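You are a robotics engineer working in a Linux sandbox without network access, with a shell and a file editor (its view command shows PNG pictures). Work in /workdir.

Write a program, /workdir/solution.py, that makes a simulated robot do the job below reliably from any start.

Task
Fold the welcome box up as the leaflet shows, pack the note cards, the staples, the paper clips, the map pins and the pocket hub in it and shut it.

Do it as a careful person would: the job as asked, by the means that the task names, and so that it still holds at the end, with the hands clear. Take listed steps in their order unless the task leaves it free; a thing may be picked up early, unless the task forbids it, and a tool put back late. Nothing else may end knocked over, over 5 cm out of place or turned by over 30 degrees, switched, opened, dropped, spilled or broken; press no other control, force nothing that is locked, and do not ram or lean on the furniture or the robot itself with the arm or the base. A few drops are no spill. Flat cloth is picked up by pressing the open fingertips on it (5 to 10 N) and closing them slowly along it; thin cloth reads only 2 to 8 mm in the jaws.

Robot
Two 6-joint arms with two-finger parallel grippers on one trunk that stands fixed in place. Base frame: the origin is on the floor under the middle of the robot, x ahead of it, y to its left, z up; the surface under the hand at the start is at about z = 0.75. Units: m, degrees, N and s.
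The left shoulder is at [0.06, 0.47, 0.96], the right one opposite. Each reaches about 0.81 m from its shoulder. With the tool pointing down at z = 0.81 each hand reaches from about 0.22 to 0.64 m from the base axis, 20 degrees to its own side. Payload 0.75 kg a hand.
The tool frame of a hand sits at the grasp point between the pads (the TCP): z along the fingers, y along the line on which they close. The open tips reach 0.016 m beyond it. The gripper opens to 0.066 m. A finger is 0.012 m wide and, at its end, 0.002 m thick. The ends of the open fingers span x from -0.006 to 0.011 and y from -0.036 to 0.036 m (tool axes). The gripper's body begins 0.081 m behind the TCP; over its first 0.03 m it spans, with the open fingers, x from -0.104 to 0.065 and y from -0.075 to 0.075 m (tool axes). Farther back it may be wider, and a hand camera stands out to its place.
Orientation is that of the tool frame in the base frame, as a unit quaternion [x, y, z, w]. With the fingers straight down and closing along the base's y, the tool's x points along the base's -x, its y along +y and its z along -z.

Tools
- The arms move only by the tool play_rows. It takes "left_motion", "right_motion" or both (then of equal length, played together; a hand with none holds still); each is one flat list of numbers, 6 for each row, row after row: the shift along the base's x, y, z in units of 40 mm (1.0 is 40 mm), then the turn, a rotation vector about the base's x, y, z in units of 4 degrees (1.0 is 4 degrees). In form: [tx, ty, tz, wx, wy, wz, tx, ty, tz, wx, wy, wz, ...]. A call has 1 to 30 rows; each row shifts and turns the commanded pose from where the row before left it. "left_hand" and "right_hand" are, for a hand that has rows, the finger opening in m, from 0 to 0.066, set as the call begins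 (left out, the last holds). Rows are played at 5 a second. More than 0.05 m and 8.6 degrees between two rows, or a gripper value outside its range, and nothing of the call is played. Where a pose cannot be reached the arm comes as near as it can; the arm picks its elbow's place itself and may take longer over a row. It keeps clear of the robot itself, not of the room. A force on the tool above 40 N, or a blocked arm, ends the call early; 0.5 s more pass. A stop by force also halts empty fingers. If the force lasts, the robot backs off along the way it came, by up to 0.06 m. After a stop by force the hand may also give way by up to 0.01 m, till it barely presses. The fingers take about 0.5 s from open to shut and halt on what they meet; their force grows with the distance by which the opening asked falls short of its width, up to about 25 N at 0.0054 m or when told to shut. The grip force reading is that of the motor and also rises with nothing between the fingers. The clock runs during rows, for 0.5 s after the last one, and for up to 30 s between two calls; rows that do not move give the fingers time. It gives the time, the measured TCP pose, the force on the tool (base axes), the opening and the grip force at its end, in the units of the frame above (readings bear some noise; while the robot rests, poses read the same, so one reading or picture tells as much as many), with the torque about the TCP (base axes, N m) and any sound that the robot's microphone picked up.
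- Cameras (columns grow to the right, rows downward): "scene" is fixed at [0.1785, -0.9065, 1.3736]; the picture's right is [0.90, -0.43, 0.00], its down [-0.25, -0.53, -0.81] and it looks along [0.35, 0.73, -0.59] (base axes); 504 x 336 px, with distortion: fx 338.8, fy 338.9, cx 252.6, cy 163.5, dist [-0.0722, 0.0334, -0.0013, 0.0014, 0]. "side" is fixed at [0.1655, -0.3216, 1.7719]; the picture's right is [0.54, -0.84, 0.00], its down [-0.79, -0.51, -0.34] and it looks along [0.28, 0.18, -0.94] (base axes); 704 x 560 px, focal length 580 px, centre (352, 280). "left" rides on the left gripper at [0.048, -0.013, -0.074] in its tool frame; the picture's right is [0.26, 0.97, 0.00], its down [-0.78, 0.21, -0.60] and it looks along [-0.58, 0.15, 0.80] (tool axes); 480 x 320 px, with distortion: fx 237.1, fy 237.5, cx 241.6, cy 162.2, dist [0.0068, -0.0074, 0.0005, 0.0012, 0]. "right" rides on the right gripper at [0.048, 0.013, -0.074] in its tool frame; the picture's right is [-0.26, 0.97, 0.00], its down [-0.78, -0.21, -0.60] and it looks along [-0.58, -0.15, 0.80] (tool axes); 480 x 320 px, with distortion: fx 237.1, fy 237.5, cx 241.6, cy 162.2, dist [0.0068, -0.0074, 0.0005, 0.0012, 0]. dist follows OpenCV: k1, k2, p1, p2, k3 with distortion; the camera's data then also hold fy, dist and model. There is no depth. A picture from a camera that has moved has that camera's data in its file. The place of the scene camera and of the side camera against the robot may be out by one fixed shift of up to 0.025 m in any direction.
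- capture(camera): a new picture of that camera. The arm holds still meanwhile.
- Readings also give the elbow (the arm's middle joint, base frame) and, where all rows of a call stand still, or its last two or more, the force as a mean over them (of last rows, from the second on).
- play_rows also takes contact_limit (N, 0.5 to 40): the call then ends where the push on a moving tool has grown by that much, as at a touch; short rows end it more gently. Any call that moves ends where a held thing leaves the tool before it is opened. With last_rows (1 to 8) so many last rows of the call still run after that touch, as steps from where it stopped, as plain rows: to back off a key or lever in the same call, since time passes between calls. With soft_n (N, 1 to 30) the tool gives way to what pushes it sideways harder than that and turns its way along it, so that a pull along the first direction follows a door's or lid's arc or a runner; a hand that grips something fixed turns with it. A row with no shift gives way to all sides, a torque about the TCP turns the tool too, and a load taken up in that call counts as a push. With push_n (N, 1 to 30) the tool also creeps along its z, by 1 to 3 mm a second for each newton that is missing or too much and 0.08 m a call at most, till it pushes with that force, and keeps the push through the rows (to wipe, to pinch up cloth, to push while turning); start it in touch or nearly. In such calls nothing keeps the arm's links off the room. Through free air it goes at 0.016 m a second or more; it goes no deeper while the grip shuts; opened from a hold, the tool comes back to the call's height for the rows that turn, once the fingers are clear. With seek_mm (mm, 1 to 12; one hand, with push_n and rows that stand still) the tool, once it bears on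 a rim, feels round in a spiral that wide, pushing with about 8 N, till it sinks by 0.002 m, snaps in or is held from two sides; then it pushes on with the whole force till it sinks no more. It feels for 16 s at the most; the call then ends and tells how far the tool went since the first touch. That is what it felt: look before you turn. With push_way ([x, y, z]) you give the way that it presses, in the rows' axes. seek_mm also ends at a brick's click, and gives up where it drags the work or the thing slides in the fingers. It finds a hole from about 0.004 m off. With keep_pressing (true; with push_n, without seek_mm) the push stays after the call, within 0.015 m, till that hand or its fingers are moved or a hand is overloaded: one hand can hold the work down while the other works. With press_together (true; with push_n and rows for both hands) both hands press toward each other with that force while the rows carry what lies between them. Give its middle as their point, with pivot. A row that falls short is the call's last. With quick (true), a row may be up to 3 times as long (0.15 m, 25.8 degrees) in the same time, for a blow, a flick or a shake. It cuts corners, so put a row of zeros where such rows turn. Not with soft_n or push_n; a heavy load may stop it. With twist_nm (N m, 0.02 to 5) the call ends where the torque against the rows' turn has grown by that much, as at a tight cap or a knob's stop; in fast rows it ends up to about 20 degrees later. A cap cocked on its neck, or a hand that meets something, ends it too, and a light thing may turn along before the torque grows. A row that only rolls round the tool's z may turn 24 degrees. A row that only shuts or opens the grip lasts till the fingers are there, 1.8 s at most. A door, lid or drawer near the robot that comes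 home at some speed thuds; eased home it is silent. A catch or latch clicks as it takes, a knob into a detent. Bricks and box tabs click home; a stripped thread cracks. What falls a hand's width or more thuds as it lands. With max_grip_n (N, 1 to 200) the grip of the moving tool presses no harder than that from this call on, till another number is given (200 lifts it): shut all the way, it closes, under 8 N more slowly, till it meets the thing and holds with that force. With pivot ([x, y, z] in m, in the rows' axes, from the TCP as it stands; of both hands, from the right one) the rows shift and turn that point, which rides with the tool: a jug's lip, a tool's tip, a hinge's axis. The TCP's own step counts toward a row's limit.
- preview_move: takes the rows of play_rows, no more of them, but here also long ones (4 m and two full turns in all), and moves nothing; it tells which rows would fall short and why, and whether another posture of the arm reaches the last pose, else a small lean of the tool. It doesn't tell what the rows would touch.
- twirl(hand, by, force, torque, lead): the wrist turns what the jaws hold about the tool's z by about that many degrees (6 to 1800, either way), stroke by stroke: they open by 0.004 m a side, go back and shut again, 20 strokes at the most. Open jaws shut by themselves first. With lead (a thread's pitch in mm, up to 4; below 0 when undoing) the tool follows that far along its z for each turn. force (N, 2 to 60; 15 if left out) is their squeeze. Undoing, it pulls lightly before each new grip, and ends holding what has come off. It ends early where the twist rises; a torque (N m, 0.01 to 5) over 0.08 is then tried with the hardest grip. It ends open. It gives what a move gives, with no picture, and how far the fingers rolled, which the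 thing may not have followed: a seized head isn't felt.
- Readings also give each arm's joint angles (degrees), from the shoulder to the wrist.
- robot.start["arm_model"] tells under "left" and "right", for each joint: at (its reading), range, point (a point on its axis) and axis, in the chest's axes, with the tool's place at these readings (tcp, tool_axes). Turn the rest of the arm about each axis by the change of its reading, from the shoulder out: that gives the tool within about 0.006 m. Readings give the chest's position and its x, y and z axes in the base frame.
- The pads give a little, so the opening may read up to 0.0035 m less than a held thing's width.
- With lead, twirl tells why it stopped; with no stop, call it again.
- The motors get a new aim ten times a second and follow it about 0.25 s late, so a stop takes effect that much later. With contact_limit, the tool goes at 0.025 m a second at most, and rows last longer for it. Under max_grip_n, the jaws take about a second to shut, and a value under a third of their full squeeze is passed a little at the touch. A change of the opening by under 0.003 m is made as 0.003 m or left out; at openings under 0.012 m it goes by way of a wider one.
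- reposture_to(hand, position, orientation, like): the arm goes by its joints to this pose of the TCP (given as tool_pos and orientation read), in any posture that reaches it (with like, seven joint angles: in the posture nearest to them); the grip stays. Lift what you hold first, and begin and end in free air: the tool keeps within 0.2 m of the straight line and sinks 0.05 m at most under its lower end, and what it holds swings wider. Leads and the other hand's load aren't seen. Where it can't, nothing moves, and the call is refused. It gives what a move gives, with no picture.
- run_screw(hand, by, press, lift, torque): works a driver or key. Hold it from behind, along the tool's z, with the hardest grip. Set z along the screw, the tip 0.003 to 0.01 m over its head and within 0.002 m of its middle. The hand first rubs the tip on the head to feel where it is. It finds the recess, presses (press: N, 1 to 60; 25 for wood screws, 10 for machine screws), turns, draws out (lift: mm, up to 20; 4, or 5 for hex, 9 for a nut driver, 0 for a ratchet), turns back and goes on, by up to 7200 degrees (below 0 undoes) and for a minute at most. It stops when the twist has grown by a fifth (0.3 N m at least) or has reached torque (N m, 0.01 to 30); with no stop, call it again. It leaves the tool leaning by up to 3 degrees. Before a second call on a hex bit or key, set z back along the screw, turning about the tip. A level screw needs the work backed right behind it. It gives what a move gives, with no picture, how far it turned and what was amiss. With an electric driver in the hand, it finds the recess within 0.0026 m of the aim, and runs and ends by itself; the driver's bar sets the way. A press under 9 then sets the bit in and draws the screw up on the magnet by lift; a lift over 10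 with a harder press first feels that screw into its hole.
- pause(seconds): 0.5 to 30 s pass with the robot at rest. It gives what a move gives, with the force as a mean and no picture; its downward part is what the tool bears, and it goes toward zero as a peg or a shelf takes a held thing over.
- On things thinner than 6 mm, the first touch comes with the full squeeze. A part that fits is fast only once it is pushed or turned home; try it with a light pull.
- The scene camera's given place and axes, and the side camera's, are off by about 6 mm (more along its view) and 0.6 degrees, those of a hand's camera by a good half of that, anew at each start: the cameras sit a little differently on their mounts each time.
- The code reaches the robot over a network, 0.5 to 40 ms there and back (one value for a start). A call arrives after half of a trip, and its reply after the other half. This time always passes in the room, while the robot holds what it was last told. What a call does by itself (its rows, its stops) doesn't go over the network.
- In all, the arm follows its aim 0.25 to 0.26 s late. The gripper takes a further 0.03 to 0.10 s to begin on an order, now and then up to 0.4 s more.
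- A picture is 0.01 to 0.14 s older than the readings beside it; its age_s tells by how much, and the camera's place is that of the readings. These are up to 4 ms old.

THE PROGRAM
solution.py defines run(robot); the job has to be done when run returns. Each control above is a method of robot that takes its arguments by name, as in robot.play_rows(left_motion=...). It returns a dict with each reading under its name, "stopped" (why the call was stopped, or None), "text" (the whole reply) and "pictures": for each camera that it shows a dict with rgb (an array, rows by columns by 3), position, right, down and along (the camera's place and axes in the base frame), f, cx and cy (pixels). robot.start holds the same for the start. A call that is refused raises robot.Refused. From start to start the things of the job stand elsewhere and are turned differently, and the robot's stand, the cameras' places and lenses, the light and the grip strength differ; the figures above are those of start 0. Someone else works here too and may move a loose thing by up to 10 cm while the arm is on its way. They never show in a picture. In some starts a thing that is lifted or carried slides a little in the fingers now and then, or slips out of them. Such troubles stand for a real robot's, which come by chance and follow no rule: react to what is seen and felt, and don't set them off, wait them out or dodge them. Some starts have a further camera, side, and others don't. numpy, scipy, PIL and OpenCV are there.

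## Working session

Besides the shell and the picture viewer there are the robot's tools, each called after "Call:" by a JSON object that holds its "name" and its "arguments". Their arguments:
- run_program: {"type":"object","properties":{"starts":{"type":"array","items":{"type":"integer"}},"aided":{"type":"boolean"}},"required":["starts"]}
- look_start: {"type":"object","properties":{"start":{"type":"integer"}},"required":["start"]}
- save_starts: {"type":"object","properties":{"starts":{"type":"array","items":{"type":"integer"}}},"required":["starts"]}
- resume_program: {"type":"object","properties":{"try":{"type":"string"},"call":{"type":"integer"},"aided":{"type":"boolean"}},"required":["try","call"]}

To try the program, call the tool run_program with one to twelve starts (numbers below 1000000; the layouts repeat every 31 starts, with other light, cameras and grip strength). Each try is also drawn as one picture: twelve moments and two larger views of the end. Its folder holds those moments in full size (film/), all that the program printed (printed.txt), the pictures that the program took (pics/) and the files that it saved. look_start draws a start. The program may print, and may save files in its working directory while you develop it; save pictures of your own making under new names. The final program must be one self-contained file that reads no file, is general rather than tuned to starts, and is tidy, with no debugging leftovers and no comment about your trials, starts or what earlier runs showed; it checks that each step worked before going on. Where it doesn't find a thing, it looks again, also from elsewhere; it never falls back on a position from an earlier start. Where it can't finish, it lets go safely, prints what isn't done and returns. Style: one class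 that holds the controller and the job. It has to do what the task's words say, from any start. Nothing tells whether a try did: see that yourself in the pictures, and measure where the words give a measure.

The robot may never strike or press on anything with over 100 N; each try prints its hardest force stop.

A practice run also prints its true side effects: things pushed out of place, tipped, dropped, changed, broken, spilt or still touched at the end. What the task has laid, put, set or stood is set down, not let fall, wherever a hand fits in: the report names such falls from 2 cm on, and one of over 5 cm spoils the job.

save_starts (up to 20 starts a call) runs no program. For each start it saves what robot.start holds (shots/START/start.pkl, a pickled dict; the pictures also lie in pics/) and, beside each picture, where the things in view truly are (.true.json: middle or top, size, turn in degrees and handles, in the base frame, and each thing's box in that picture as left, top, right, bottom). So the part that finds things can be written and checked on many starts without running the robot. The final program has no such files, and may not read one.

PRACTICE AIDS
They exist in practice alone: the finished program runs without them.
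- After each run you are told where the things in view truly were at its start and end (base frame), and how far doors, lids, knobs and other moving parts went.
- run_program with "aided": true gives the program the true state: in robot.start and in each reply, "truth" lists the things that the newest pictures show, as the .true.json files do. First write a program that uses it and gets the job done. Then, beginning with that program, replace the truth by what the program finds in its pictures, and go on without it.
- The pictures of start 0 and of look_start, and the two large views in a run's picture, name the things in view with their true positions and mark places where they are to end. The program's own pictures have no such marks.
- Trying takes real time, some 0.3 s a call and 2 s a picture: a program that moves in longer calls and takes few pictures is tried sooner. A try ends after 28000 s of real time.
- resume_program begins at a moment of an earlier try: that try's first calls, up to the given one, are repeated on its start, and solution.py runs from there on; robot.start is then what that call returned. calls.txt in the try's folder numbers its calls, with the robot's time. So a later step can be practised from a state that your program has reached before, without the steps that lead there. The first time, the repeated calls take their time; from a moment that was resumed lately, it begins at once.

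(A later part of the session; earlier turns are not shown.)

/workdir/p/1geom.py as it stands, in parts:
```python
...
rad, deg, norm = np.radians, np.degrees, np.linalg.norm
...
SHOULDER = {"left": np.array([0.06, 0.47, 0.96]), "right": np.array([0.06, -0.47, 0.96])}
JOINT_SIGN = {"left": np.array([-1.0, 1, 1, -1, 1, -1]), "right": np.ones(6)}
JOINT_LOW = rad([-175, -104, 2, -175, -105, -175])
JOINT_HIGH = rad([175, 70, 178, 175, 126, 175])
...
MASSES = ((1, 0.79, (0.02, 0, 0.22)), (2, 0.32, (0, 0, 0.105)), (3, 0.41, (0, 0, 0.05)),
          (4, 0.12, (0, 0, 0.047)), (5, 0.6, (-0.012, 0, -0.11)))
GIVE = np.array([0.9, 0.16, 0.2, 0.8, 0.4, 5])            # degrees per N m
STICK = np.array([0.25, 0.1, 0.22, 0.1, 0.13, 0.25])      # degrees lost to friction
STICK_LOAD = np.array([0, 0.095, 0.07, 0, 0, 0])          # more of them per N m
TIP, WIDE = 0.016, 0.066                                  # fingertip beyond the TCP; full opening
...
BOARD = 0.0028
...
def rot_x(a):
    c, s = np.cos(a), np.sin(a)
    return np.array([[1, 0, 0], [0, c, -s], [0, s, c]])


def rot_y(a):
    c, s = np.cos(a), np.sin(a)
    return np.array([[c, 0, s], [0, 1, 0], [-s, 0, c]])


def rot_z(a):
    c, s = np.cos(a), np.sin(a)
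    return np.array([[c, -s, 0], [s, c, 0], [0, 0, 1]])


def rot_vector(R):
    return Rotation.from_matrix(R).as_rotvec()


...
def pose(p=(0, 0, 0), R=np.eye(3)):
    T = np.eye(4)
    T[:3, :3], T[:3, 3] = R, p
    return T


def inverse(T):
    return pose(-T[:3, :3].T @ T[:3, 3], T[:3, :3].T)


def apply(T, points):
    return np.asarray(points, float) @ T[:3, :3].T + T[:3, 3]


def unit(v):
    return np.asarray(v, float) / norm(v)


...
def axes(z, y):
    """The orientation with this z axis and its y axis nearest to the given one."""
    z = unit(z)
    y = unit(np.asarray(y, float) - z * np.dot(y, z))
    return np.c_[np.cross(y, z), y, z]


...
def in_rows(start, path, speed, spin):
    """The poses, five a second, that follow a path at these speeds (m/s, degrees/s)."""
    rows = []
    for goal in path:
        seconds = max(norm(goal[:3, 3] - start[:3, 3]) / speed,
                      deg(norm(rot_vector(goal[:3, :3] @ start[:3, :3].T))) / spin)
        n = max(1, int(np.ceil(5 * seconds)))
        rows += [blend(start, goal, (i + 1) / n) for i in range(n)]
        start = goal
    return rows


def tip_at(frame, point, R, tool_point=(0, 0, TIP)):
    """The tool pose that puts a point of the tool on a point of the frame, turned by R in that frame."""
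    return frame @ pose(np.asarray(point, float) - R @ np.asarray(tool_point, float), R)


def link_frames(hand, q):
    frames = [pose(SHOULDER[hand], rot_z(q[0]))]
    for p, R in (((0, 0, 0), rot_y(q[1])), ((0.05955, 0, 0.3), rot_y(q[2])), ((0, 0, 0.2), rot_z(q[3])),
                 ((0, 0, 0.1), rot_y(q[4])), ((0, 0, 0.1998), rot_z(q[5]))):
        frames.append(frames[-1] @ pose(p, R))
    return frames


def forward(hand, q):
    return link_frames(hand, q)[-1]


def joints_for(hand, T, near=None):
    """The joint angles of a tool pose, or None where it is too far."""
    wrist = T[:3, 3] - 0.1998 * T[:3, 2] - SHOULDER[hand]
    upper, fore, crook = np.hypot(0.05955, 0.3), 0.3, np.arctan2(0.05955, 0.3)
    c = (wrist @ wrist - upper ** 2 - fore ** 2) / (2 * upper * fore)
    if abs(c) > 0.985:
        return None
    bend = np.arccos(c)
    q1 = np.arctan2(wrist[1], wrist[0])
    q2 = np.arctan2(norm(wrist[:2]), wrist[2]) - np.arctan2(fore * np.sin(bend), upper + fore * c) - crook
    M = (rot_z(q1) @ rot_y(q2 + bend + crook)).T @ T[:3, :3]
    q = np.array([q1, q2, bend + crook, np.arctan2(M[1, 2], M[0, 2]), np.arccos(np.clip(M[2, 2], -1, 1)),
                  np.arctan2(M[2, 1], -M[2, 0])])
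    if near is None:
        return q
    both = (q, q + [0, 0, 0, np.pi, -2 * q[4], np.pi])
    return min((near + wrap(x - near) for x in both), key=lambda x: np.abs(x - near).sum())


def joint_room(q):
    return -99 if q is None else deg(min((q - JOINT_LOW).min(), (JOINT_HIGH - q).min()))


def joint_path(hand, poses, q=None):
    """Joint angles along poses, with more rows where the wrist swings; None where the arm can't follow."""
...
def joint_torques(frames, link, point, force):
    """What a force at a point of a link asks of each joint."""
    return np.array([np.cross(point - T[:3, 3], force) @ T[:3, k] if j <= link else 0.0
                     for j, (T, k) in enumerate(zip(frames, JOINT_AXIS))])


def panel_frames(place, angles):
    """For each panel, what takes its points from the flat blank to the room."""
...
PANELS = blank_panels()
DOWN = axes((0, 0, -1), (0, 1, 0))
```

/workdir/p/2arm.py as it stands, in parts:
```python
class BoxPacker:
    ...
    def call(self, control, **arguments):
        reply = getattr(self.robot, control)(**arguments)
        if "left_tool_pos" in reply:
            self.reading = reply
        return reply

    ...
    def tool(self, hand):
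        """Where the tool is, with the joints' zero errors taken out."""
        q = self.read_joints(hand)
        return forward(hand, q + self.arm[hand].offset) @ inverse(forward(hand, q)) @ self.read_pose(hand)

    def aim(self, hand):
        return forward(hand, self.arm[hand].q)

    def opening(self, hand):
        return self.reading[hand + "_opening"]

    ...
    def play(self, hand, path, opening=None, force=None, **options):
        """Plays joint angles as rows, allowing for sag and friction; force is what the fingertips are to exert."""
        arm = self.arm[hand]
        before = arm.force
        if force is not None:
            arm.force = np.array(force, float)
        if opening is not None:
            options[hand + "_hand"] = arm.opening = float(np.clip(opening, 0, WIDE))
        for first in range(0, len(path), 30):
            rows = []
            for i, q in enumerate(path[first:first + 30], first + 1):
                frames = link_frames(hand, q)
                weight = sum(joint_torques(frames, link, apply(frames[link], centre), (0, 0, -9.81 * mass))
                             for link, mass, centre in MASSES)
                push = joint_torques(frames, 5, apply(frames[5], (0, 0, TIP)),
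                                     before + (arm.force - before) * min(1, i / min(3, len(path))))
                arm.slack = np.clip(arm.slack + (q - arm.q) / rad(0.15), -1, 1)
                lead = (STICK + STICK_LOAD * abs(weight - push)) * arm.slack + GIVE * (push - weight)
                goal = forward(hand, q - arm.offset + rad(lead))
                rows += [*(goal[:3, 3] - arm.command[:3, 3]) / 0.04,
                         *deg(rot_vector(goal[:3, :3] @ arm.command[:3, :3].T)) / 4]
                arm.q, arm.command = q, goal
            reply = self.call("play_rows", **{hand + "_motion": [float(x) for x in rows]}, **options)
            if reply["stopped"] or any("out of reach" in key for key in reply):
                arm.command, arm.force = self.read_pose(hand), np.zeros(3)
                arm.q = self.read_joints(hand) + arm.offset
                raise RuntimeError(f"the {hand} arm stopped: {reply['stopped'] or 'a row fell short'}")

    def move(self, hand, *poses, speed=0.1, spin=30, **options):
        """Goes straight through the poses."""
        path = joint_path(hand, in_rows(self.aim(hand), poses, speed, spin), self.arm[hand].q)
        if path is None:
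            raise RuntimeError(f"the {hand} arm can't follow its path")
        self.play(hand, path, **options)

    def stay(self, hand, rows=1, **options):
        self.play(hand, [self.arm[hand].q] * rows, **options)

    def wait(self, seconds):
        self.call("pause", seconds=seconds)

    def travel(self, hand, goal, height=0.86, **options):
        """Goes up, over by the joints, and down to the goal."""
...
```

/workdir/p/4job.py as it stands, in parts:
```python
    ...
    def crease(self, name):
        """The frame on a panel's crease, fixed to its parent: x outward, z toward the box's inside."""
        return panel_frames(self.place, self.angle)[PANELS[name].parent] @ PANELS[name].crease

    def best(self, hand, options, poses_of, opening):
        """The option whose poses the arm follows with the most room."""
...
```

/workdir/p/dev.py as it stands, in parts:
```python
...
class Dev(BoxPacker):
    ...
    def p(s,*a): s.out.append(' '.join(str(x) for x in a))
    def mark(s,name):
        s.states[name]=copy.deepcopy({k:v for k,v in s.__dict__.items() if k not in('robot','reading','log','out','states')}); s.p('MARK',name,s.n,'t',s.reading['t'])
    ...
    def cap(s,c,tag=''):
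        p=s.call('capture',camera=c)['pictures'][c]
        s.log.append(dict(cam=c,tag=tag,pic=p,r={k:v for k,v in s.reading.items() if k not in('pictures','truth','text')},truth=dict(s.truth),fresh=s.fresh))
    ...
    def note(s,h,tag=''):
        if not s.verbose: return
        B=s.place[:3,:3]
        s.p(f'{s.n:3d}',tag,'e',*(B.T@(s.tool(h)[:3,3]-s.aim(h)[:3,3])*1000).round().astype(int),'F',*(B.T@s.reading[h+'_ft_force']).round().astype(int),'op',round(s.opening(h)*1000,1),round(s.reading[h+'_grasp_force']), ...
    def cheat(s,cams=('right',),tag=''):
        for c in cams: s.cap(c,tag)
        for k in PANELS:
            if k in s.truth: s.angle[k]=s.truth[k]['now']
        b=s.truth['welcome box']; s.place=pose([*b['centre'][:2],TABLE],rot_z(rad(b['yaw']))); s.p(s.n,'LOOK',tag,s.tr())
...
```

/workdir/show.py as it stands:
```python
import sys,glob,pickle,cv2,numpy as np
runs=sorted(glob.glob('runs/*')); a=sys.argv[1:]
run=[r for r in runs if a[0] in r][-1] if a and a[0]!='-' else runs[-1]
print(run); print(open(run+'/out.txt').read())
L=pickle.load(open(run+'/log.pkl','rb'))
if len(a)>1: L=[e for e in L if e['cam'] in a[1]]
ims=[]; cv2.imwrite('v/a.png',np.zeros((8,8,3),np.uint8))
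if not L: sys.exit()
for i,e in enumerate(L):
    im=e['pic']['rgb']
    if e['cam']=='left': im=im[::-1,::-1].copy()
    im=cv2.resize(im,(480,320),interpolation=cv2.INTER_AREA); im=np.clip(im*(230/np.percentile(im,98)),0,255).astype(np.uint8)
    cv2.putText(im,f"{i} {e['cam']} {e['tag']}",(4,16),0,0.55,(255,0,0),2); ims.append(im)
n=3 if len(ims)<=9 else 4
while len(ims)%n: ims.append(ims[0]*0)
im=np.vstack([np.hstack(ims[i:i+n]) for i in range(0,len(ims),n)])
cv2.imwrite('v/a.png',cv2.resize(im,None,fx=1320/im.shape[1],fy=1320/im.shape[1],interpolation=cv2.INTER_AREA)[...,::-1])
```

Call:
{"name": "resume_program", "arguments": {"try": "018_start29", "call": 10, "aided": true}}

```text
start 29: the program ran to its end; ended at 72 s after 41 calls; force stops 0; side effects: none; picture: runs/022_start29/film.png
truly, at the start (base frame, m): welcome box middle [0.407, -0.18, 0.751], turned 160.0 degrees; note cards middle [0.367, 0.118, 0.763], turned 119.0 degrees; welcome box inside top [0.406, -0.181, 0.753], turned 160.0 degrees; staples middle [0.456, 0.13, 0.762], turned -156.0 degrees; paper clips middle [0.426, 0.189, 0.764], turned -151.0 degrees; map pins middle [0.545, 0.169, 0.764], turned -158.0 degrees; pocket hub middle [0.514, 0.229, 0.762], turned -152.0 degrees; welcome box right front ear middle [0.326, -0.036, 0.751], turned to -0.0 degrees (shut 90.0, open 0.0); welcome box right side middle [0.289, -0.137, 0.751], turned to 0.0 degrees (shut 90.0, open 0.0); welcome box right back ear middle [0.253, -0.235, 0.751], turned to 0.0 degrees (shut 90.0, open 0.0); welcome box front wall middle [0.443, -0.08, 0.751], turned to -0.0 degrees (shut 90.0, open 0.0); goods tray middle [0.455, 0.161, 0.754], turned 116.0 degrees; welcome box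 wall top middle [0.452, -0.055, 0.751], turned to -0.0 degrees (shut 90.0, open 0.0); welcome box inner wall middle [0.462, -0.029, 0.751], turned to -0.0 degrees (shut 90.0, open 0.0); welcome box back wall middle [0.37, -0.279, 0.751], turned to -0.0 degrees (shut 90.0, open 0.0); welcome box right lid wing middle [0.226, -0.337, 0.751], turned to 0.0 degrees (shut 90.0, open 0.0)
truly, at the end (base frame, m): welcome box middle [0.421, -0.2, 0.752], turned 162.0 degrees; note cards middle [0.367, 0.118, 0.763], turned 119.0 degrees; welcome box inside top [0.421, -0.202, 0.753], turned 162.0 degrees; staples middle [0.456, 0.13, 0.762], turned -156.0 degrees; paper clips middle [0.426, 0.189, 0.764], turned -151.0 degrees; map pins middle [0.545, 0.169, 0.764], turned -158.0 degrees; pocket hub middle [0.514, 0.229, 0.762], turned -152.0 degrees; welcome box inner wall middle [0.472, -0.048, 0.752], turned to -0.0 degrees (shut 90.0, open 0.0); welcome box wall top middle [0.463, -0.074, 0.752], turned to -0.0 degrees (shut 90.0, open 0.0); welcome box front wall middle [0.455, -0.1, 0.752], turned to 0.1 degrees (shut 90.0, open 0.0); welcome box right front ear middle [0.337, -0.059, 0.756], turned to 0.0 degrees (shut 90.0, open 0.0); welcome box left front ear middle [0.574, -0.138, 0.752], turned to 0.0 degrees (shut 90.0, open 0.0); welcome box right side middle [0.302, -0.161, 0.756], turned to 10.4 degrees (shut 90.0, open 0.0); welcome box left side middle [0.541, -0.24, 0.752], turned to 0.1 degrees (shut 90.0, open 0.0); goods tray middle [0.455, 0.161, 0.754], turned 116.0 degrees; welcome box back wall middle [0.388, -0.3, 0.752], turned to -0.0 degrees (shut 90.0, open 0.0)
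truly, parts that move: welcome box right front ear turns from 90 (shut) to 0 (open) degrees: -0 at the start, -0 to -0 on the way, 0 at the end; welcome box right side turns from 90 (shut) to 0 (open) degrees: 0 at the start, 0 to 28.2 on the way, 10.4 at the end; welcome box right back ear turns from 90 (shut) to 0 (open) degrees: 0 at the start, 0 to 0 on the way, 0 at the end; welcome box front wall turns from 90 (shut) to 0 (open) degrees: -0 at the start, -0 to 0.1 on the way, 0.1 at the end; welcome box wall top turns from 90 (shut) to 0 (open) degrees: -0 at the start, -0 to -0 on the way, -0 at the end; welcome box inner wall turns from 90 (shut) to 0 (open) degrees: -0 at the start, -0 to -0 on the way, -0 at the end; welcome box back wall turns from 90 (shut) to 0 (open) degrees: -0 at the start, -0 to -0 on the way, -0 at the end; welcome box right lid wing turns from 90 (shut) to 0 (open) degrees: 0 at the start, 0 to 0 on the way, 0 at the end
```

```bash
cd /workdir && python3 show.py
```

```text
runs/022_start29
 15 right side -0.2 10 0 M0.42 e 2 0 0 F 2 2 16 op 60.5 8 box 0.419 -0.203 161 
[8 -1.6 60.2 8] [10 -1.6 60.2 8] [13 -1.5 59.8 9] [15 -1.5 59.8 9] [17 -1.6 59.5 9] [20 -1.4 59.2 8] [22 -1.2 59.2 9] [25 -1.4 58.8 8] [27 -1.5 55.8 8] [28 -1.3 51.7 7] [10 14.3 42.8 0]
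32 LOOK  box 0.428 -0.204 162  rs=10
 37 left side -0.2 10 3 M0.34 e -2 2 0 F -3 -3 14 op 58.8 8 box 0.428 -0.204 162 
[7 -0.7 58.1 10] [10 -0.7 58.1 8] [12 -0.3 58.1 8] [14 -0.2 57.8 8] [0 9.4 40.5 0]
48 LOOK  box 0.421 -0.2 162 
inner wall the right arm can't follow its path
+ over + down, **options)
    ~~~~~~~~~^^^^^^^^^^^^^^^^^^^^^^^^^^^^^^^^^^^
  File "solution.py", line 297, in play
    reply = self.call("play_rows", **{hand + "_motion": [float(x) for x in rows]}, **options)
  File "solution.py", line 440, in call
    s.n+=1; return s.take(super().call(control,**a))
                          ~~~~~~~~~~~~^^^^^^^^^^^^^
  File "solution.py", line 244, in call
    reply = getattr(self.robot, control)(**arguments)
           ~~~~~~~~~~~~^^
Refused: row 1 steps farther than a row can; nothing moved

real 61 calls 51
```

```bash
cd /workdir && python3 - <<'E'
s=open('p/2arm.py').read()
a=s.index('        for first in range(0, len(path), 30):'); b=s.index('            if reply["stopped"]')
s=s[:a]+'''        rows = []
        for i, q in enumerate(path, 1):
            frames = link_frames(hand, q)
            weight = sum(joint_torques(frames, link, apply(frames[link], centre), (0, 0, -9.81 * mass))
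                         for link, mass, centre in MASSES)
            push = joint_torques(frames, 5, apply(frames[5], (0, 0, TIP)),
                                 before + (arm.force - before) * min(1, i / min(3, len(path))))
            arm.slack = np.clip(arm.slack + (q - arm.q) / rad(0.15), -1, 1)
            lead = (STICK + STICK_LOAD * abs(weight - push)) * arm.slack + GIVE * (push - weight)
            for goal in in_rows(arm.command, [forward(hand, q - arm.offset + rad(lead))], 0.24, 42):
                rows.append([*(goal[:3, 3] - arm.command[:3, 3]) / 0.04,
                             *deg(rot_vector(goal[:3, :3] @ arm.command[:3, :3].T)) / 4])
                arm.q, arm.command = q, goal
        for first in range(0, len(rows), 30):
            motion = np.ravel(rows[first:first + 30]).tolist()
            reply = self.call("play_rows", **{hand + "_motion": motion}, **options)
            options.pop(hand + "_hand", None)
'''+s[b:]
open('p/2arm.py','w').write(s)
s=open('p/1geom.py').read()
s=s.replace("JOINT_LOW = rad([-175, -104, 2, -175, -105, -175])","JOINT_LOW = rad([-175, -104, 2, -175, 4, -175])")
open('p/1geom.py','w').write(s)
E
cat > p/x.py <<'E'
STATE=('018_start29','dragged')
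def job(d):
    hand='right'
    for name,L,N,psi,y,top,st in(('right side',.0475,13,0,0,33,3),('left side',.0475,13,0,0.04,33,6),('inner wall',.0471,13,0,-0.02,33,4),('right lid wing',.04,10,20,0,30,3),('left lid wing',.04,10,20,0,30,5),('lid flap',.0387,16,0,0,30,4)):
      try:
        frame=d.crease(name); pin=max(L-0.0615,-0.014); span=L-pin; lean=-deg(BOARD/span)-0.4; P=28
        def stance(o, x, opening, tilt, z=0.0, ps=0):
            side,sg=o
            R = rot_y(-rad(tilt)) @ rot_x(rad(ps*sg)) @ axes((0, 0, -1), (side, 0, 0))
            c = -0.0055*sg if psi else 0
            xx = axes((0, 0, -1), (side, 0, 0))[1,0]
            return tip_at(frame, (x, -y+c, BOARD / 2 + z), R, (c*xx, -side * opening / 2, TIP))
        o = d.best(hand, [(a,b) for a in (1,-1) for b in (1,-1)], lambda s: [stance(s, pin, WIDE, 0, 0.08), stance(s, pin, WIDE, lean),stance(s, pin, WIDE, 0,0,psi),stance(s, pin, 0.05, top,0,psi)], WIDE); side=o[0]
        d.travel(hand, stance(o, pin, span+0.004, lean, 0.02), 0.84, opening=span+0.004, max_grip_n=200); d.cap(hand)
        d.move(hand, stance(o, pin, span+0.004, lean), speed=0.04)
        d.move(hand, *[stance(o, pin, span, lean)] * 3, force=(0, 0, -P))
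        M=lambda: (frame[:3,:3].T@d.reading["right_moment"])[1]
        for i in range(4):
            d.p(f'  lean {lean:.2f} M{M():.2f}')
            if abs(M()-0.25)<0.12: break
            lean+=np.clip(0.25-M(),-.5,.5); d.move(hand,stance(o,pin,span,lean))
        d.stay(hand, opening=span - 0.022, max_grip_n=N); d.note(hand,f'{name} {N} {psi} {st} M{M():.2f}')
        out=[]
        for t in np.arange(-1.5 if psi else 0,top+1,st):
            d.move(hand, stance(o, pin, d.opening(hand), t,0,psi), spin=8 if t>0 else 15)
            a=d.truth[name]['now']+(d.truth['wall top']['now'] if name=='inner wall' else 0); T=inverse(frame)@d.tool(hand); ww=d.opening(hand)
            b=rot_y(rad(a))@apply(T,(0,side*ww/2,TIP)); sh=(np.array(d.truth['welcome box']['centre'])-d.place[:3,3])@frame[:3,0]*1000
            out.append(f"[{a:.0f} n{b[2]*1000:.1f} w{ww*1000:.0f} g{d.reading['right_grasp_force']:.0f} F{d.reading['right_ft_force'][2]:.0f} M{M():.1f} s{sh:.0f}]")
            if d.reading['right_grasp_force']<1: break
        else: d.wait(5)
        d.p(*out)
        d.move(hand, stance(o, pin, WIDE, t,0,psi), speed=0.06, opening=WIDE, max_grip_n=200, force=(0, 0, -8))
        d.move(hand, stance(o, pin, WIDE, t / 2,0,psi), stance(o, pin, WIDE, 0), spin=35)
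        d.move(hand, stance(o, pin, WIDE, 0, 0.06), force=(0, 0, 0)); d.cheat()
      except RuntimeError as e: d.p(name,e)
    d.mark('first')
E
./mk
```

```text
(no output)
```

Call:
{"name": "resume_program", "arguments": {"try": "018_start29", "call": 10, "aided": true}}

```text
start 29: the program ran to its end; ended at 167 s after 93 calls; force stops 1, the hardest at 56 N; side effects: none; picture: runs/023_start29/film.png
truly, at the start (base frame, m): welcome box middle [0.407, -0.18, 0.751], turned 160.0 degrees; note cards middle [0.367, 0.118, 0.763], turned 119.0 degrees; welcome box inside top [0.406, -0.181, 0.753], turned 160.0 degrees; staples middle [0.456, 0.13, 0.762], turned -156.0 degrees; paper clips middle [0.426, 0.189, 0.764], turned -151.0 degrees; map pins middle [0.545, 0.169, 0.764], turned -158.0 degrees; pocket hub middle [0.514, 0.229, 0.762], turned -152.0 degrees; welcome box right front ear middle [0.326, -0.036, 0.751], turned to -0.0 degrees (shut 90.0, open 0.0); welcome box right side middle [0.289, -0.137, 0.751], turned to 0.0 degrees (shut 90.0, open 0.0); welcome box right back ear middle [0.253, -0.235, 0.751], turned to 0.0 degrees (shut 90.0, open 0.0); welcome box front wall middle [0.443, -0.08, 0.751], turned to -0.0 degrees (shut 90.0, open 0.0); goods tray middle [0.455, 0.161, 0.754], turned 116.0 degrees; welcome box wall top middle [0.452, -0.055, 0.751], turned to -0.0 degrees (shut 90.0, open 0.0); welcome box inner wall middle [0.462, -0.029, 0.751], turned to -0.0 degrees (shut 90.0, open 0.0); welcome box back wall middle [0.37, -0.279, 0.751], turned to -0.0 degrees (shut 90.0, open 0.0); welcome box right lid wing middle [0.226, -0.337, 0.751], turned to 0.0 degrees (shut 90.0, open 0.0)
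truly, at the end (base frame, m): welcome box middle [0.42, -0.205, 0.752], turned 160.0 degrees; note cards middle [0.367, 0.118, 0.763], turned 119.0 degrees; welcome box inside top [0.42, -0.206, 0.753], turned 160.0 degrees; staples middle [0.456, 0.13, 0.762], turned -156.0 degrees; paper clips middle [0.426, 0.189, 0.764], turned -151.0 degrees; map pins middle [0.545, 0.169, 0.764], turned -158.0 degrees; pocket hub middle [0.514, 0.229, 0.762], turned -152.0 degrees; welcome box lid flap middle [0.317, -0.488, 0.756], turned to 13.0 degrees (shut 90.0, open 0.0); welcome box lid middle [0.349, -0.398, 0.752], turned to -0.0 degrees (shut 90.0, open 0.0); welcome box left lid wing middle [0.456, -0.441, 0.755], turned to 10.7 degrees (shut 90.0, open 0.0); welcome box right lid wing middle [0.24, -0.361, 0.752], turned to 0.1 degrees (shut 90.0, open 0.0); welcome box back wall middle [0.384, -0.304, 0.752], turned to 0.0 degrees (shut 90.0, open 0.0); welcome box left back ear middle [0.502, -0.347, 0.754], turned to 0.0 degrees (shut 90.0, open 0.0); welcome box right back ear middle [0.267, -0.261, 0.758], turned to 0.0 degrees (shut 90.0, open 0.0); welcome box left side middle [0.538, -0.248, 0.754], turned to 6.0 degrees (shut 90.0, open 0.0); welcome box right side middle [0.303, -0.162, 0.758], turned to 16.7 degrees (shut 90.0, open 0.0)
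truly, parts that move: welcome box right front ear turns from 90 (shut) to 0 (open) degrees: -0 at the start, -0 to -0 on the way, 0 at the end; welcome box right side turns from 90 (shut) to 0 (open) degrees: 0 at the start, 0 to 36.4 on the way, 16.7 at the end; welcome box right back ear turns from 90 (shut) to 0 (open) degrees: 0 at the start, 0 to 0 on the way, 0 at the end; welcome box front wall turns from 90 (shut) to 0 (open) degrees: -0 at the start, -0 to 0.1 on the way, -0 at the end; welcome box wall top turns from 90 (shut) to 0 (open) degrees: -0 at the start, -0 to 6.9 on the way, 0.2 at the end; welcome box inner wall turns from 90 (shut) to 0 (open) degrees: -0 at the start, -0.1 to 6.3 on the way, 0.3 at the end; welcome box back wall turns from 90 (shut) to 0 (open) degrees: -0 at the start, -0.1 to -0 on the way, 0 at the end; welcome box right lid wing turns from 90 (shut) to 0 (open) degrees: 0 at the start, 0 to 0.1 on the way, 0.1 at the end
```

```bash
cd /workdir && python3 show.py
```

```text
runs/023_start29
  lean -3.01 M-0.69
  lean -2.51 M0.69
  lean -2.95 M0.46
  lean -3.17 M-1.01
 19 right side 13 0 3 M0.82 e 1 -1 0 F 1 0 24 op 60.9 11 box 0.42 -0.203 161 
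[3 n-1.5 w61 g11 F22 M0.7 s0] [7 n-1.6 w61 g10 F21 M0.8 s0] [11 n-1.4 w60 g12 F23 M0.9 s0] [15 n-1.3 w60 g11 F21 M0.8 s0] [18 n-1.6 w60 g11 F23 M0.8 s0] [22 n-1.3 w60 g13 F21 M0.8 s0] [26 n-1.3 w59 g11 F21 M0.7 s0] [28 n-1.3 w54 g10 F21 M0.5 s0] [29 n-1.4 w49 g10 F23 M0.5 s0] [31 n-1.3 w46 g10 F23 M0.5 s0] [33 n-1.1 w46 g10 F24 M0.4 s0] [36 n-0.8 w45 g13 F25 M0.4 s0]
36 LOOK  box 0.428 -0.203 162  rs=17
  lean -3.01 M-0.48
  lean -2.51 M0.44
  lean -2.70 M0.08
  lean -2.53 M0.21
 44 left side 13 0 6 M0.46 e 0 2 1 F -5 -3 15 op 60.5 14 box 0.428 -0.204 162 
[3 n-0.8 w60 g12 F15 M0.6 s0] [11 n-0.8 w60 g11 F15 M0.7 s0] [18 n-0.3 w60 g12 F14 M0.6 s-1] [6 n11.1 w40 g0 F13 M0.3 s-1]
52 LOOK  box 0.423 -0.202 161  ls=6
  lean -3.03 M0.24
 57 inner wall 13 0 4 M0.16 e 1 0 0 F 0 0 14 op 58.8 13 box 0.423 -0.201 161  rs=17 ls=6
[4 n-1.3 w58 g12 F14 M0.5 s1] [8 n-1.1 w58 g12 F13 M0.5 s0] [13 n-0.8 w58 g11 F14 M0.5 s0] [0 n8.9 w38 g0 F17 M0.4 s-5]
65 LOOK  box 0.419 -0.213 162  rs=17 ls=6
70 NOTE right hand out of reach, approached as far as the arm can : row 3 (row 3: the arm would meet the robot's body; short by 0.003 m and 1.0 degrees)
right lid wing the right arm stopped: a row fell short
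  lean -3.37 M0.43
  lean -3.55 M0.30
 76 left lid wing 10 20 5 M-0.07 e -4 1 1 F -1 -1 16 op 48.6 8 box 0.42 -0.214 162  ls=6
[4 n-1.6 w48 g9 F18 M0.4 s1] [10 n-1.7 w48 g8 F12 M0.4 s0] [15 n-0.7 w48 g10 F12 M0.4 s-1] [21 n-0.4 w47 g8 F12 M0.4 s-1] [27 n0.1 w47 g8 F13 M0.4 s-1] [31 n1.8 w44 g7 F11 M0.2 s-2] [11 n14.9 w34 g0 F13 M0.1 s-3]
87 LOOK  box 0.414 -0.21 161  ls=6 llw=11
  lean -3.44 M-0.70
  lean -2.94 M0.28
 93 lid flap 16 0 4 M0.24 e -4 1 0 F 2 3 24 op 54.1 16 box 0.414 -0.21 161  rs=17 ls=6 llw=11
[4 n-1.3 w54 g16 F18 M0.6 s0] [10 n-1.2 w54 g14 F24 M0.8 s0] [15 n-1.0 w53 g16 F24 M0.8 s0] [20 n-1.0 w53 g14 F24 M0.7 s0] [25 n-1.0 w48 g11 F20 M0.3 s0] [23 n0.6 w37 g9 F20 M0.3 s-2] [28 n1.1 w37 g16 F28 M0.3 s-3] [31 n1.5 w37 g16 F26 M0.3 s-3]
103 STOP stopped in row 2 (right hand): the force on the tool passed its limit at 56 N (the readings are from after the stop); the commanded pose is now the measured one
103 NOTE stopped in row 2 (right hand) : the force on the tool passed its limit at 56 N (the readings are from after the stop); the commanded pose is now the measured one
lid flap the right arm stopped: stopped in row 2 (right hand): the force on the tool passed its limit at 56 N (the readings are from after the stop); the commanded pose is now the measured one
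MARK first 103 t 167.2
real 158 calls 103
```

```bash
cd /workdir
cat > p/x.py <<'E'
STATE=('018_start29','dragged')
def job(d):
    hand='right'
    for name,L,N,dz,y,top,st in(('right side',.0475,10,.9,0,20,10),('left side',.0475,10,.5,0.04,20,4),('inner wall',.0471,10,.7,-0.02,36,4),('left lid wing',.04,10,.7,0,20,5),('lid flap',.0387,12,.7,0,20,5)):
      try:
        frame=d.crease(name); span=min(WIDE,L+0.024); pin=L-span; lean=-deg((BOARD+dz/1000)/span); P=24
        def stance(side, x, opening, tilt, z=0.0):
            R = rot_y(-rad(tilt)) @ axes((0, 0, -1), (side, 0, 0))
            return tip_at(frame, (x, -y, BOARD / 2 + z), R, (0, -side * opening / 2, TIP))
        side = d.best(hand, (1,-1), lambda s: [stance(s, pin, WIDE, 0, 0.08), stance(s, pin, WIDE, lean),stance(s, pin, 0.05, top)], WIDE); o=side
        d.travel(hand, stance(o, pin+.004, span, lean, 0.02), 0.84, opening=span, max_grip_n=200); d.cap(hand)
        d.move(hand, stance(o, pin+.004, span, lean), speed=0.04)
        d.move(hand, *[stance(o, pin, span, lean)] * 2, force=(0, 0, -2))
        d.stay(hand,3,force=(0,0,-P)); f=d.reading['right_ft_force'][2]
        d.stay(hand,2,force=(0,0,-P*np.clip(P/max(f,1),0.7,1.8)))
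        M=lambda: (frame[:3,:3].T@d.reading["right_moment"])[1]
        m0=M()
        d.stay(hand, opening=L - 0.012, max_grip_n=N); d.note(hand,f'{name} {N} {dz} {st} f{f} M{m0:.2f} {M():.2f}')
        out=[]
        for t in np.arange(0,top+1,st):
            pin=max(pin,L-d.opening(hand)-0.003)
            d.move(hand, stance(o, pin, d.opening(hand), t), spin=8)
            a=d.truth[name]['now']+(d.truth['wall top']['now'] if name=='inner wall' else 0); T=inverse(frame)@d.tool(hand); ww=d.opening(hand)
            b=rot_y(rad(a))@apply(T,(0,side*ww/2,TIP)); sh=(np.array(d.truth['welcome box']['centre'])-d.place[:3,3])@frame[:3,0]*1000
            out.append(f"[{a:.0f} n{b[2]*1000:.1f} w{ww*1000:.0f} g{d.reading['right_grasp_force']:.0f} F{d.reading['right_ft_force'][2]:.0f} M{M():.1f} s{sh:.0f}]")
            if d.reading['right_grasp_force']<1: break
        else: d.wait(3)
        d.p(*out)
        d.stay(hand, 2, opening=ww+0.008, max_grip_n=200, force=(0, 0, -5))
        d.move(hand, d.aim(hand)@pose((0,0,-0.05)), force=(0, 0, 0)); d.cheat()
      except RuntimeError as e: d.p(name,e)
    d.mark('first')
E
./mk
```

```text
(no output)
```

Call:
{"name": "resume_program", "arguments": {"try": "018_start29", "call": 10, "aided": true}}

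```text
start 29: the program ran to its end; ended at 159 s after 86 calls; force stops 0; side effects: none; picture: runs/024_start29/film.png
truly, at the start (base frame, m): welcome box middle [0.407, -0.18, 0.751], turned 160.0 degrees; note cards middle [0.367, 0.118, 0.763], turned 119.0 degrees; welcome box inside top [0.406, -0.181, 0.753], turned 160.0 degrees; staples middle [0.456, 0.13, 0.762], turned -156.0 degrees; paper clips middle [0.426, 0.189, 0.764], turned -151.0 degrees; map pins middle [0.545, 0.169, 0.764], turned -158.0 degrees; pocket hub middle [0.514, 0.229, 0.762], turned -152.0 degrees; welcome box right front ear middle [0.326, -0.036, 0.751], turned to -0.0 degrees (shut 90.0, open 0.0); welcome box right side middle [0.289, -0.137, 0.751], turned to 0.0 degrees (shut 90.0, open 0.0); welcome box right back ear middle [0.253, -0.235, 0.751], turned to 0.0 degrees (shut 90.0, open 0.0); welcome box front wall middle [0.443, -0.08, 0.751], turned to -0.0 degrees (shut 90.0, open 0.0); goods tray middle [0.455, 0.161, 0.754], turned 116.0 degrees; welcome box wall top middle [0.452, -0.055, 0.751], turned to -0.0 degrees (shut 90.0, open 0.0); welcome box inner wall middle [0.462, -0.029, 0.751], turned to -0.0 degrees (shut 90.0, open 0.0); welcome box back wall middle [0.37, -0.279, 0.751], turned to -0.0 degrees (shut 90.0, open 0.0); welcome box right lid wing middle [0.226, -0.337, 0.751], turned to 0.0 degrees (shut 90.0, open 0.0)
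truly, at the end (base frame, m): welcome box middle [0.411, -0.204, 0.752], turned 161.0 degrees; note cards middle [0.367, 0.118, 0.763], turned 119.0 degrees; welcome box inside top [0.411, -0.206, 0.753], turned 161.0 degrees; staples middle [0.456, 0.13, 0.762], turned -156.0 degrees; paper clips middle [0.426, 0.189, 0.764], turned -151.0 degrees; map pins middle [0.545, 0.169, 0.764], turned -158.0 degrees; pocket hub middle [0.514, 0.229, 0.762], turned -152.0 degrees; welcome box lid flap middle [0.313, -0.489, 0.756], turned to 13.9 degrees (shut 90.0, open 0.0); welcome box lid middle [0.344, -0.399, 0.751], turned to 0.0 degrees (shut 90.0, open 0.0); welcome box right lid wing middle [0.234, -0.364, 0.752], turned to 0.1 degrees (shut 90.0, open 0.0); welcome box left lid wing middle [0.451, -0.439, 0.756], turned to 14.6 degrees (shut 90.0, open 0.0); welcome box back wall middle [0.377, -0.304, 0.752], turned to -0.0 degrees (shut 90.0, open 0.0); welcome box right back ear middle [0.259, -0.263, 0.756], turned to 0.0 degrees (shut 90.0, open 0.0); welcome box left back ear middle [0.495, -0.344, 0.756], turned to 0.0 degrees (shut 90.0, open 0.0); welcome box right side middle [0.293, -0.163, 0.756], turned to 10.7 degrees (shut 90.0, open 0.0); welcome box left side middle [0.529, -0.245, 0.756], turned to 11.1 degrees (shut 90.0, open 0.0)
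truly, parts that move: welcome box right front ear turns from 90 (shut) to 0 (open) degrees: -0 at the start, -0 to -0 on the way, 0 at the end; welcome box right side turns from 90 (shut) to 0 (open) degrees: 0 at the start, 0 to 28.6 on the way, 10.7 at the end; welcome box right back ear turns from 90 (shut) to 0 (open) degrees: 0 at the start, 0 to 0 on the way, 0 at the end; welcome box front wall turns from 90 (shut) to 0 (open) degrees: -0 at the start, -0.1 to -0 on the way, -0 at the end; welcome box wall top turns from 90 (shut) to 0 (open) degrees: -0 at the start, -0 to 30.6 on the way, 12.2 at the end; welcome box inner wall turns from 90 (shut) to 0 (open) degrees: -0 at the start, -1.2 to 14.9 on the way, -1.2 at the end; welcome box back wall turns from 90 (shut) to 0 (open) degrees: -0 at the start, -0.1 to -0 on the way, -0 at the end; welcome box right lid wing turns from 90 (shut) to 0 (open) degrees: 0 at the start, 0 to 0.1 on the way, 0.1 at the end
```

```bash
cd /workdir && python3 show.py
```

```text
runs/024_start29
 17 right side 10 0.9 10 f20.3 M-0.76 0.56 e 6 -1 1 F 4 4 25 op 59.8 10 box 0.417 -0.201 162 
[4 n-1.5 w60 g10 F24 M0.8 s3] [16 n-2.1 w59 g9 F24 M0.9 s3] [28 n-2.5 w58 g8 F24 M0.7 s3]
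24 LOOK  box 0.419 -0.202 161  rs=11
 31 left side 10 0.5 4 f11.6 M0.59 0.23 e -1 2 1 F -6 -4 18 op 62.9 9 box 0.417 -0.202 161 
[3 n-0.8 w63 g8 F19 M0.6 s-2] [8 n-0.7 w63 g10 F19 M0.6 s-3] [14 n-0.4 w62 g8 F20 M0.8 s-3] [19 n-0.1 w62 g9 F21 M0.7 s-3] [24 n0.2 w61 g8 F21 M0.7 s-3] [29 n0.7 w60 g8 F21 M0.7 s-3]
41 LOOK  box 0.414 -0.202 161  ls=11
 49 inner wall 10 0.7 4 f13.3 M0.55 0.12 e 2 0 0 F -3 -7 19 op 61.5 8 box 0.413 -0.202 161  rs=11 ls=11
[4 n-1.1 w61 g9 F19 M0.6 s-2] [9 n-0.6 w61 g9 F20 M0.6 s-2] [13 n-0.1 w61 g8 F20 M0.6 s-2] [18 n0.7 w60 g9 F20 M0.6 s-2] [23 n1.4 w60 g8 F18 M0.6 s-3] [28 n1.9 w60 g9 F20 M0.5 s-3] [33 n2.7 w60 g7 F22 M0.6 s-3] [37 n3.5 w59 g8 F21 M0.4 s-3] [42 n3.9 w58 g8 F24 M0.5 s-3] [45 n5.1 w56 g8 F18 M0.1 s-3]
63 LOOK  box 0.412 -0.206 162  rs=11 wt=12 iw=-1 ls=11
 71 left lid wing 10 0.7 5 f12.6 M0.60 0.61 e 0 1 1 F -8 -2 20 op 59.8 9 box 0.412 -0.206 161  ls=11
[4 n-1.0 w60 g9 F19 M0.6 s0] [12 n-0.7 w59 g10 F20 M0.6 s-1] [20 n0.0 w59 g8 F19 M0.6 s-1] [27 n0.6 w58 g9 F21 M0.6 s-1] [34 n0.5 w57 g8 F24 M0.6 s-1]
80 LOOK  box 0.41 -0.205 161  ls=11 llw=15
 87 lid flap 12 0.7 5 f29.3 M-0.99 0.08 e -1 6 0 F 1 9 26 op 57.5 10 box 0.41 -0.207 161  rs=11 ls=11 llw=15
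[5 n-1.4 w57 g10 F16 M0.4 s2] [12 n-1.8 w57 g10 F20 M0.6 s2] [19 n-1.8 w56 g9 F19 M0.6 s2] [26 n-1.7 w55 g10 F20 M0.6 s2] [33 n-1.7 w54 g9 F19 M0.5 s2]
96 LOOK  box 0.411 -0.204 161  rs=11 ls=11 llw=15 lf=14
MARK first 96 t 159.1
real 147 calls 96
```

```bash
cd /workdir
python3 - <<'E'
s=open('p/1geom.py').read()
s=s.replace("-175, 4, -175])","-175, -105, -175])")
s=s.replace('''    both = (q, q + [0, 0, 0, np.pi, -2 * q[4], np.pi])
''','''    if q[4] < rad(2):                                     # a straight wrist keeps the forearm's roll
        q[3:] = near[3], q[4] * np.cos(q[3] - near[3]), q[5] + q[3] - near[3]
    both = (q, q + [0, 0, 0, np.pi, -2 * q[4], np.pi])
''')
open('p/1geom.py','w').write(s)
s=open('p/2arm.py').read()
s+='''
    def press(self, hand, newtons):
        """Bears down with the fingertips, which are in touch, till the arm reads about this force."""
        self.stay(hand, 3, force=(0, 0, -newtons))
        felt = max(1.0, self.reading[hand + "_ft_force"][2])
        if abs(felt - newtons) > 3:
            self.stay(hand, 2, force=(0, 0, -newtons * np.clip(newtons / felt, 0.7, 1.8)))
'''
open('p/2arm.py','w').write(s)
E
cat > p/4job.py <<'E'

    # ------------------------------------------------------------------ folding

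    def crease(self, name, along=0.0):
        """The frame on a panel's crease, fixed to its parent: x outward, z toward the box's inside."""
        return panel_frames(self.place, self.angle)[PANELS[name].parent] @ PANELS[name].crease @ pose((0, along, 0))

    def best(self, hand, options, poses_of, opening):
        """The option whose poses the arm follows with the most room."""
        rated = []
        for option in options:
            poses = poses_of(option)
            path = joint_path(hand, in_rows(poses[0], poses, 0.2, 40))
            if path is not None:
                room = min(joint_room(q) for q in path)
                swing = deg(np.abs(np.diff(path, axis=0)).sum())
                rated.append((min(room, 25) - 0.05 * swing - 0.02 * deg(np.abs(path[0] - self.arm[hand].q).sum()), option))
        if not rated:
            raise RuntimeError(f"the {hand} hand can't get there")
        return max(rated, key=lambda pair: pair[0])[1]

    def stance(self, way, pin, opening, tilt, z=0.0):
        """One fingertip on the card beside a crease, the other out over the panel, tilted toward the first."""
        R, tip = axes((0, 0, -1), (way.side, 0, 0)), (0, -way.side * opening / 2, TIP)
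        T = tip_at(way.frame, (pin, 0, BOARD / 2 + z), rot_y(-rad(tilt)) @ R, tip)
        for _ in range(3 if way.planar and tilt > 0 else 0):
            out = way.frame[:3, :3].T @ (T[:3, 3] - SHOULDER[way.hand])
            lean = np.arctan(out[1] / out[0] * np.sin(rad(tilt)))
            T = tip_at(way.frame, (pin, 0, BOARD / 2 + z + 0.0055 * abs(np.sin(lean))),
                       rot_y(-rad(tilt)) @ rot_x(lean) @ R, tip)
        return T

    def pinch_way(self, name, tilt, hand="right"):
        ways = [Rec(hand=hand, frame=self.crease(name, along), side=side, planar=planar, tilt=tilt)
                for along in (0,) for side in (1, -1) for planar in (False, True)]
        out = ways[0].frame[:3, :3].T @ (ways[0].frame[:3, 3] - SHOULDER[hand])
        ways = [w for w in ways if not w.planar or abs(out[1]) < 0.65 * out[0]]
        return self.best(hand, ways, lambda w: [self.stance(w, -0.015, WIDE, 0, 0.08), self.stance(w, -0.015, WIDE, -3)]
                         + [self.stance(w, 0, 0.045, t) for t in np.linspace(0, tilt, 16)], WIDE)

    def fingertip(self, way, which):
        """Where the pinning (-1) or the lifting (1) fingertip is against the crease."""
        return apply(inverse(way.frame) @ self.tool(way.hand), (0, which * way.side * self.opening(way.hand) / 2, TIP))

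    def break_crease(self, way, length, excess=0.0007):
        """One finger pins the card beside the crease; the other takes the flat panel by its edge and rolls it up."""
        hand, span = way.hand, min(WIDE, length + 0.024)
        pin, lean = length - span, -deg((BOARD + excess) / span)
        self.travel(hand, self.stance(way, pin + 0.004, span, lean, 0.02), 0.84, opening=span, max_grip_n=200)
        self.move(hand, self.stance(way, pin + 0.004, span, lean), speed=0.04)
        self.move(hand, *[self.stance(way, pin, span, lean)] * 2, force=(0, 0, -2))
        self.press(hand, 23)
        self.stay(hand, opening=length - 0.012, max_grip_n=10)
        for tilts in ((0,), (2, 4, 6, 8, 10), (12, 14, 16, 18, 20)):
            span = self.opening(hand)
            pin = max(pin, length - span - 0.003)
            self.move(hand, *[self.stance(way, pin, span, t) for t in tilts], spin=11)
            if tilts[0] == 0:
                shift = self.fingertip(way, 1)[0] + 0.0007 - length
        self.wait(2)
        self.note(hand, "broken")
        held = self.reading[hand + "_grasp_force"] > 3 and self.opening(hand) > length - 0.006
        self.stay(hand, 2, opening=self.opening(hand) + 0.008, max_grip_n=200, force=(0, 0, -5))
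        self.move(hand, self.stance(way, pin, span + 0.004, 20, 0.02), force=(0, 0, 0))
        self.move(hand, *[self.stance(way, -0.003, length + 0.012, t, 0.02) for t in (15, 10, 5, 0)], opening=length + 0.012)
        if held:
            way.frame = way.frame @ pose((shift, 0, 0))
        return held

    def pump(self, way, length, cycles=4, shut=0.008):
        """With one finger in the crease, the other fetches the panel again and again and rolls it farther."""
        hand, wide, pin = way.hand, length + 0.012, -0.004
        self.move(hand, self.stance(way, pin, wide, 0), speed=0.05)
        self.press(hand, 18)
        for cycle in range(cycles):
            span, asked = wide, length - 0.014
            self.move(hand, self.stance(way, pin, length, -1), speed=0.01, opening=asked, max_grip_n=24 if cycle else 11)
            while self.opening(hand) < asked + 0.004 and asked > 0:
                span, asked = self.opening(hand), max(0.0, asked - 0.014)
                self.move(hand, self.stance(way, pin, span - 0.008, -1), speed=0.012, opening=asked)
            self.note(hand, f"closed {self.fingertip(way, -1) * 1000}")
            for tilts in np.array_split(np.linspace(0, way.tilt, 16), 2):
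                self.move(hand, *[self.stance(way, -0.002, self.opening(hand), t) for t in tilts], spin=20)
            self.wait(5)
            self.note(hand, f"tilted {self.fingertip(way, -1) * 1000}")
            span, back = self.opening(hand), np.linspace(way.tilt, 0, 11)
            if span < shut:
                self.move(hand, *[self.stance(way, -0.002, span, t) for t in back])
                break
            self.move(hand, self.stance(way, -0.002, wide, way.tilt), opening=wide, max_grip_n=200)
            self.move(hand, *[self.stance(way, -0.002, wide, t) for t in back[1:]])
            self.note(hand, "back")
        self.stay(hand, 2, opening=self.opening(hand) + 0.012, max_grip_n=200, force=(0, 0, 0))
        self.move(hand, pose((0, 0, 0.065)) @ self.aim(hand))

    def roll(self, name, length, goal, hand="right"):
        """Sets the shut fingertips on a standing panel's edge and takes it round and down to this angle."""
        frame, angle = self.crease(name), self.angle[name]

        def stance(side, a, z=0.0):
            corner = rot_y(-rad(a)) @ (length, 0, -BOARD / 2 * np.clip((a - 90) / 10, -1, 1))
            return tip_at(frame, corner + (0, 0, z), axes((0, 0, -1), (0, side, 0)))

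        side = self.best(hand, (1, -1), lambda s: [stance(s, angle), stance(s, goal)], 0)
        self.travel(hand, stance(side, angle, 0.012), 0.83, opening=0.02, max_grip_n=200)
        self.move(hand, stance(side, angle), speed=0.04)
        self.stay(hand, 2, force=(0, 0, -8))
        arc = [stance(side, a) for a in np.linspace(angle, goal, 10)]
        self.move(hand, *arc[:4], speed=0.03)
        self.note(hand, "roll")
        self.move(hand, *arc[4:], speed=0.03)
        self.note(hand, "rolled")
        self.wait(8)
        self.note(hand, f"rolled {goal}")
        self.move(hand, *[stance(side, a, 0.002) for a in np.linspace(goal, goal * self.keep, 5)],
                  stance(side, goal * self.keep, 0.03), speed=0.06, force=(0, 0, 0))

    def drag(self, point, shift):
        """Slides the box by pressing on it at this point of its floor."""
        hand = "right"
        start = apply(self.place, (*point, BOARD))
        way = start - SHOULDER[hand]
        down = tip_at(pose(), start, rot_z(np.arctan2(way[1], way[0])) @ DOWN)
        shift = np.r_[shift, 0]
        self.travel(hand, pose((0, 0, 0.015)) @ down, opening=0.02)
        self.move(hand, down, speed=0.04)
        self.stay(hand, 2, force=(0, 0, -9))
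        self.move(hand, pose(shift) @ down, speed=0.05, force=(0, 0, -9) + 4.5 * unit(shift))
        self.stay(hand, 2, force=(0, 0, -9))
        self.move(hand, pose(shift + (0, 0, 0.07)) @ down, force=(0, 0, 0))
E
cat > p/x.py <<'E'
STATE=('018_start29','dragged')
def job(d):
    for name,L,goal in(('right side',.0475,150),('left side',.0475,150),('lid flap',.0387,172)):
        way=d.pinch_way(name,45); d.p(name,way.side,way.planar)
        ok=d.break_crease(way,L); d.cap('right'); d.p(ok)
        d.pump(way,L); d.cheat()
        d.roll(name,L,goal); d.cheat(); d.mark(name)
E
./mk
```

```text
(no output)
```

Call:
{"name": "resume_program", "arguments": {"try": "018_start29", "call": 10, "aided": true}}

```text
start 29: the program ran to its end; ended at 177 s after 78 calls; force stops 0; side effects: kit box is still touched; kit box left side is still touched; picture: runs/025_start29/film.png
truly, at the start (base frame, m): welcome box middle [0.407, -0.18, 0.751], turned 160.0 degrees; note cards middle [0.367, 0.118, 0.763], turned 119.0 degrees; welcome box inside top [0.406, -0.181, 0.753], turned 160.0 degrees; staples middle [0.456, 0.13, 0.762], turned -156.0 degrees; paper clips middle [0.426, 0.189, 0.764], turned -151.0 degrees; map pins middle [0.545, 0.169, 0.764], turned -158.0 degrees; pocket hub middle [0.514, 0.229, 0.762], turned -152.0 degrees; welcome box right front ear middle [0.326, -0.036, 0.751], turned to -0.0 degrees (shut 90.0, open 0.0); welcome box right side middle [0.289, -0.137, 0.751], turned to 0.0 degrees (shut 90.0, open 0.0); welcome box right back ear middle [0.253, -0.235, 0.751], turned to 0.0 degrees (shut 90.0, open 0.0); welcome box front wall middle [0.443, -0.08, 0.751], turned to -0.0 degrees (shut 90.0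, open 0.0); goods tray middle [0.455, 0.161, 0.754], turned 116.0 degrees; welcome box wall top middle [0.452, -0.055, 0.751], turned to -0.0 degrees (shut 90.0, open 0.0); welcome box inner wall middle [0.462, -0.029, 0.751], turned to -0.0 degrees (shut 90.0, open 0.0); welcome box back wall middle [0.37, -0.279, 0.751], turned to -0.0 degrees (shut 90.0, open 0.0); welcome box right lid wing middle [0.226, -0.337, 0.751], turned to 0.0 degrees (shut 90.0, open 0.0)
truly, at the end (base frame, m): welcome box middle [0.426, -0.206, 0.751], turned 161.0 degrees; note cards middle [0.367, 0.118, 0.763], turned 119.0 degrees; welcome box inside top [0.426, -0.208, 0.753], turned 161.0 degrees; staples middle [0.456, 0.13, 0.762], turned -156.0 degrees; paper clips middle [0.426, 0.189, 0.764], turned -151.0 degrees; map pins middle [0.545, 0.169, 0.764], turned -158.0 degrees; pocket hub middle [0.514, 0.229, 0.762], turned -152.0 degrees; welcome box left side middle [0.533, -0.242, 0.773], turned to 63.1 degrees (shut 90.0, open 0.0); welcome box left front ear middle [0.567, -0.14, 0.773], turned to 0.1 degrees (shut 90.0, open 0.0); welcome box left back ear middle [0.499, -0.342, 0.773], turned to 0.1 degrees (shut 90.0, open 0.0); welcome box front wall middle [0.46, -0.106, 0.752], turned to 0.1 degrees (shut 90.0, open 0.0); welcome box back wall middle [0.393, -0.306, 0.752], turned to 0.0 degrees (shut 90.0, open 0.0); welcome box wall top middle [0.469, -0.08, 0.752], turned to 0.0 degrees (shut 90.0, open 0.0); welcome box inner wall middle [0.478, -0.054, 0.752], turned to 0.1 degrees (shut 90.0, open 0.0); welcome box left lid wing middle [0.469, -0.441, 0.752], turned to 0.0 degrees (shut 90.0, open 0.0); welcome box right side middle [0.32, -0.17, 0.773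], turned to 63.7 degrees (shut 90.0, open 0.0)
truly, parts that move: welcome box right front ear turns from 90 (shut) to 0 (open) degrees: -0 at the start, -0 to -0 on the way, -0 at the end; welcome box right side turns from 90 (shut) to 0 (open) degrees: 0 at the start, 0 to 121.4 on the way, 63.7 at the end; welcome box right back ear turns from 90 (shut) to 0 (open) degrees: 0 at the start, 0 to 0 on the way, 0 at the end; welcome box front wall turns from 90 (shut) to 0 (open) degrees: -0 at the start, -0 to 0.2 on the way, 0.1 at the end; welcome box wall top turns from 90 (shut) to 0 (open) degrees: -0 at the start, -0 to 0.1 on the way, 0 at the end; welcome box inner wall turns from 90 (shut) to 0 (open) degrees: -0 at the start, -0 to 0.1 on the way, 0.1 at the end; welcome box back wall turns from 90 (shut) to 0 (open) degrees: -0 at the start, -0.2 to 0.1 on the way, 0 at the end; welcome box right lid wing turns from 90 (shut) to 0 (open) degrees: 0 at the start, 0 to 0.3 on the way, 0.3 at the end
```

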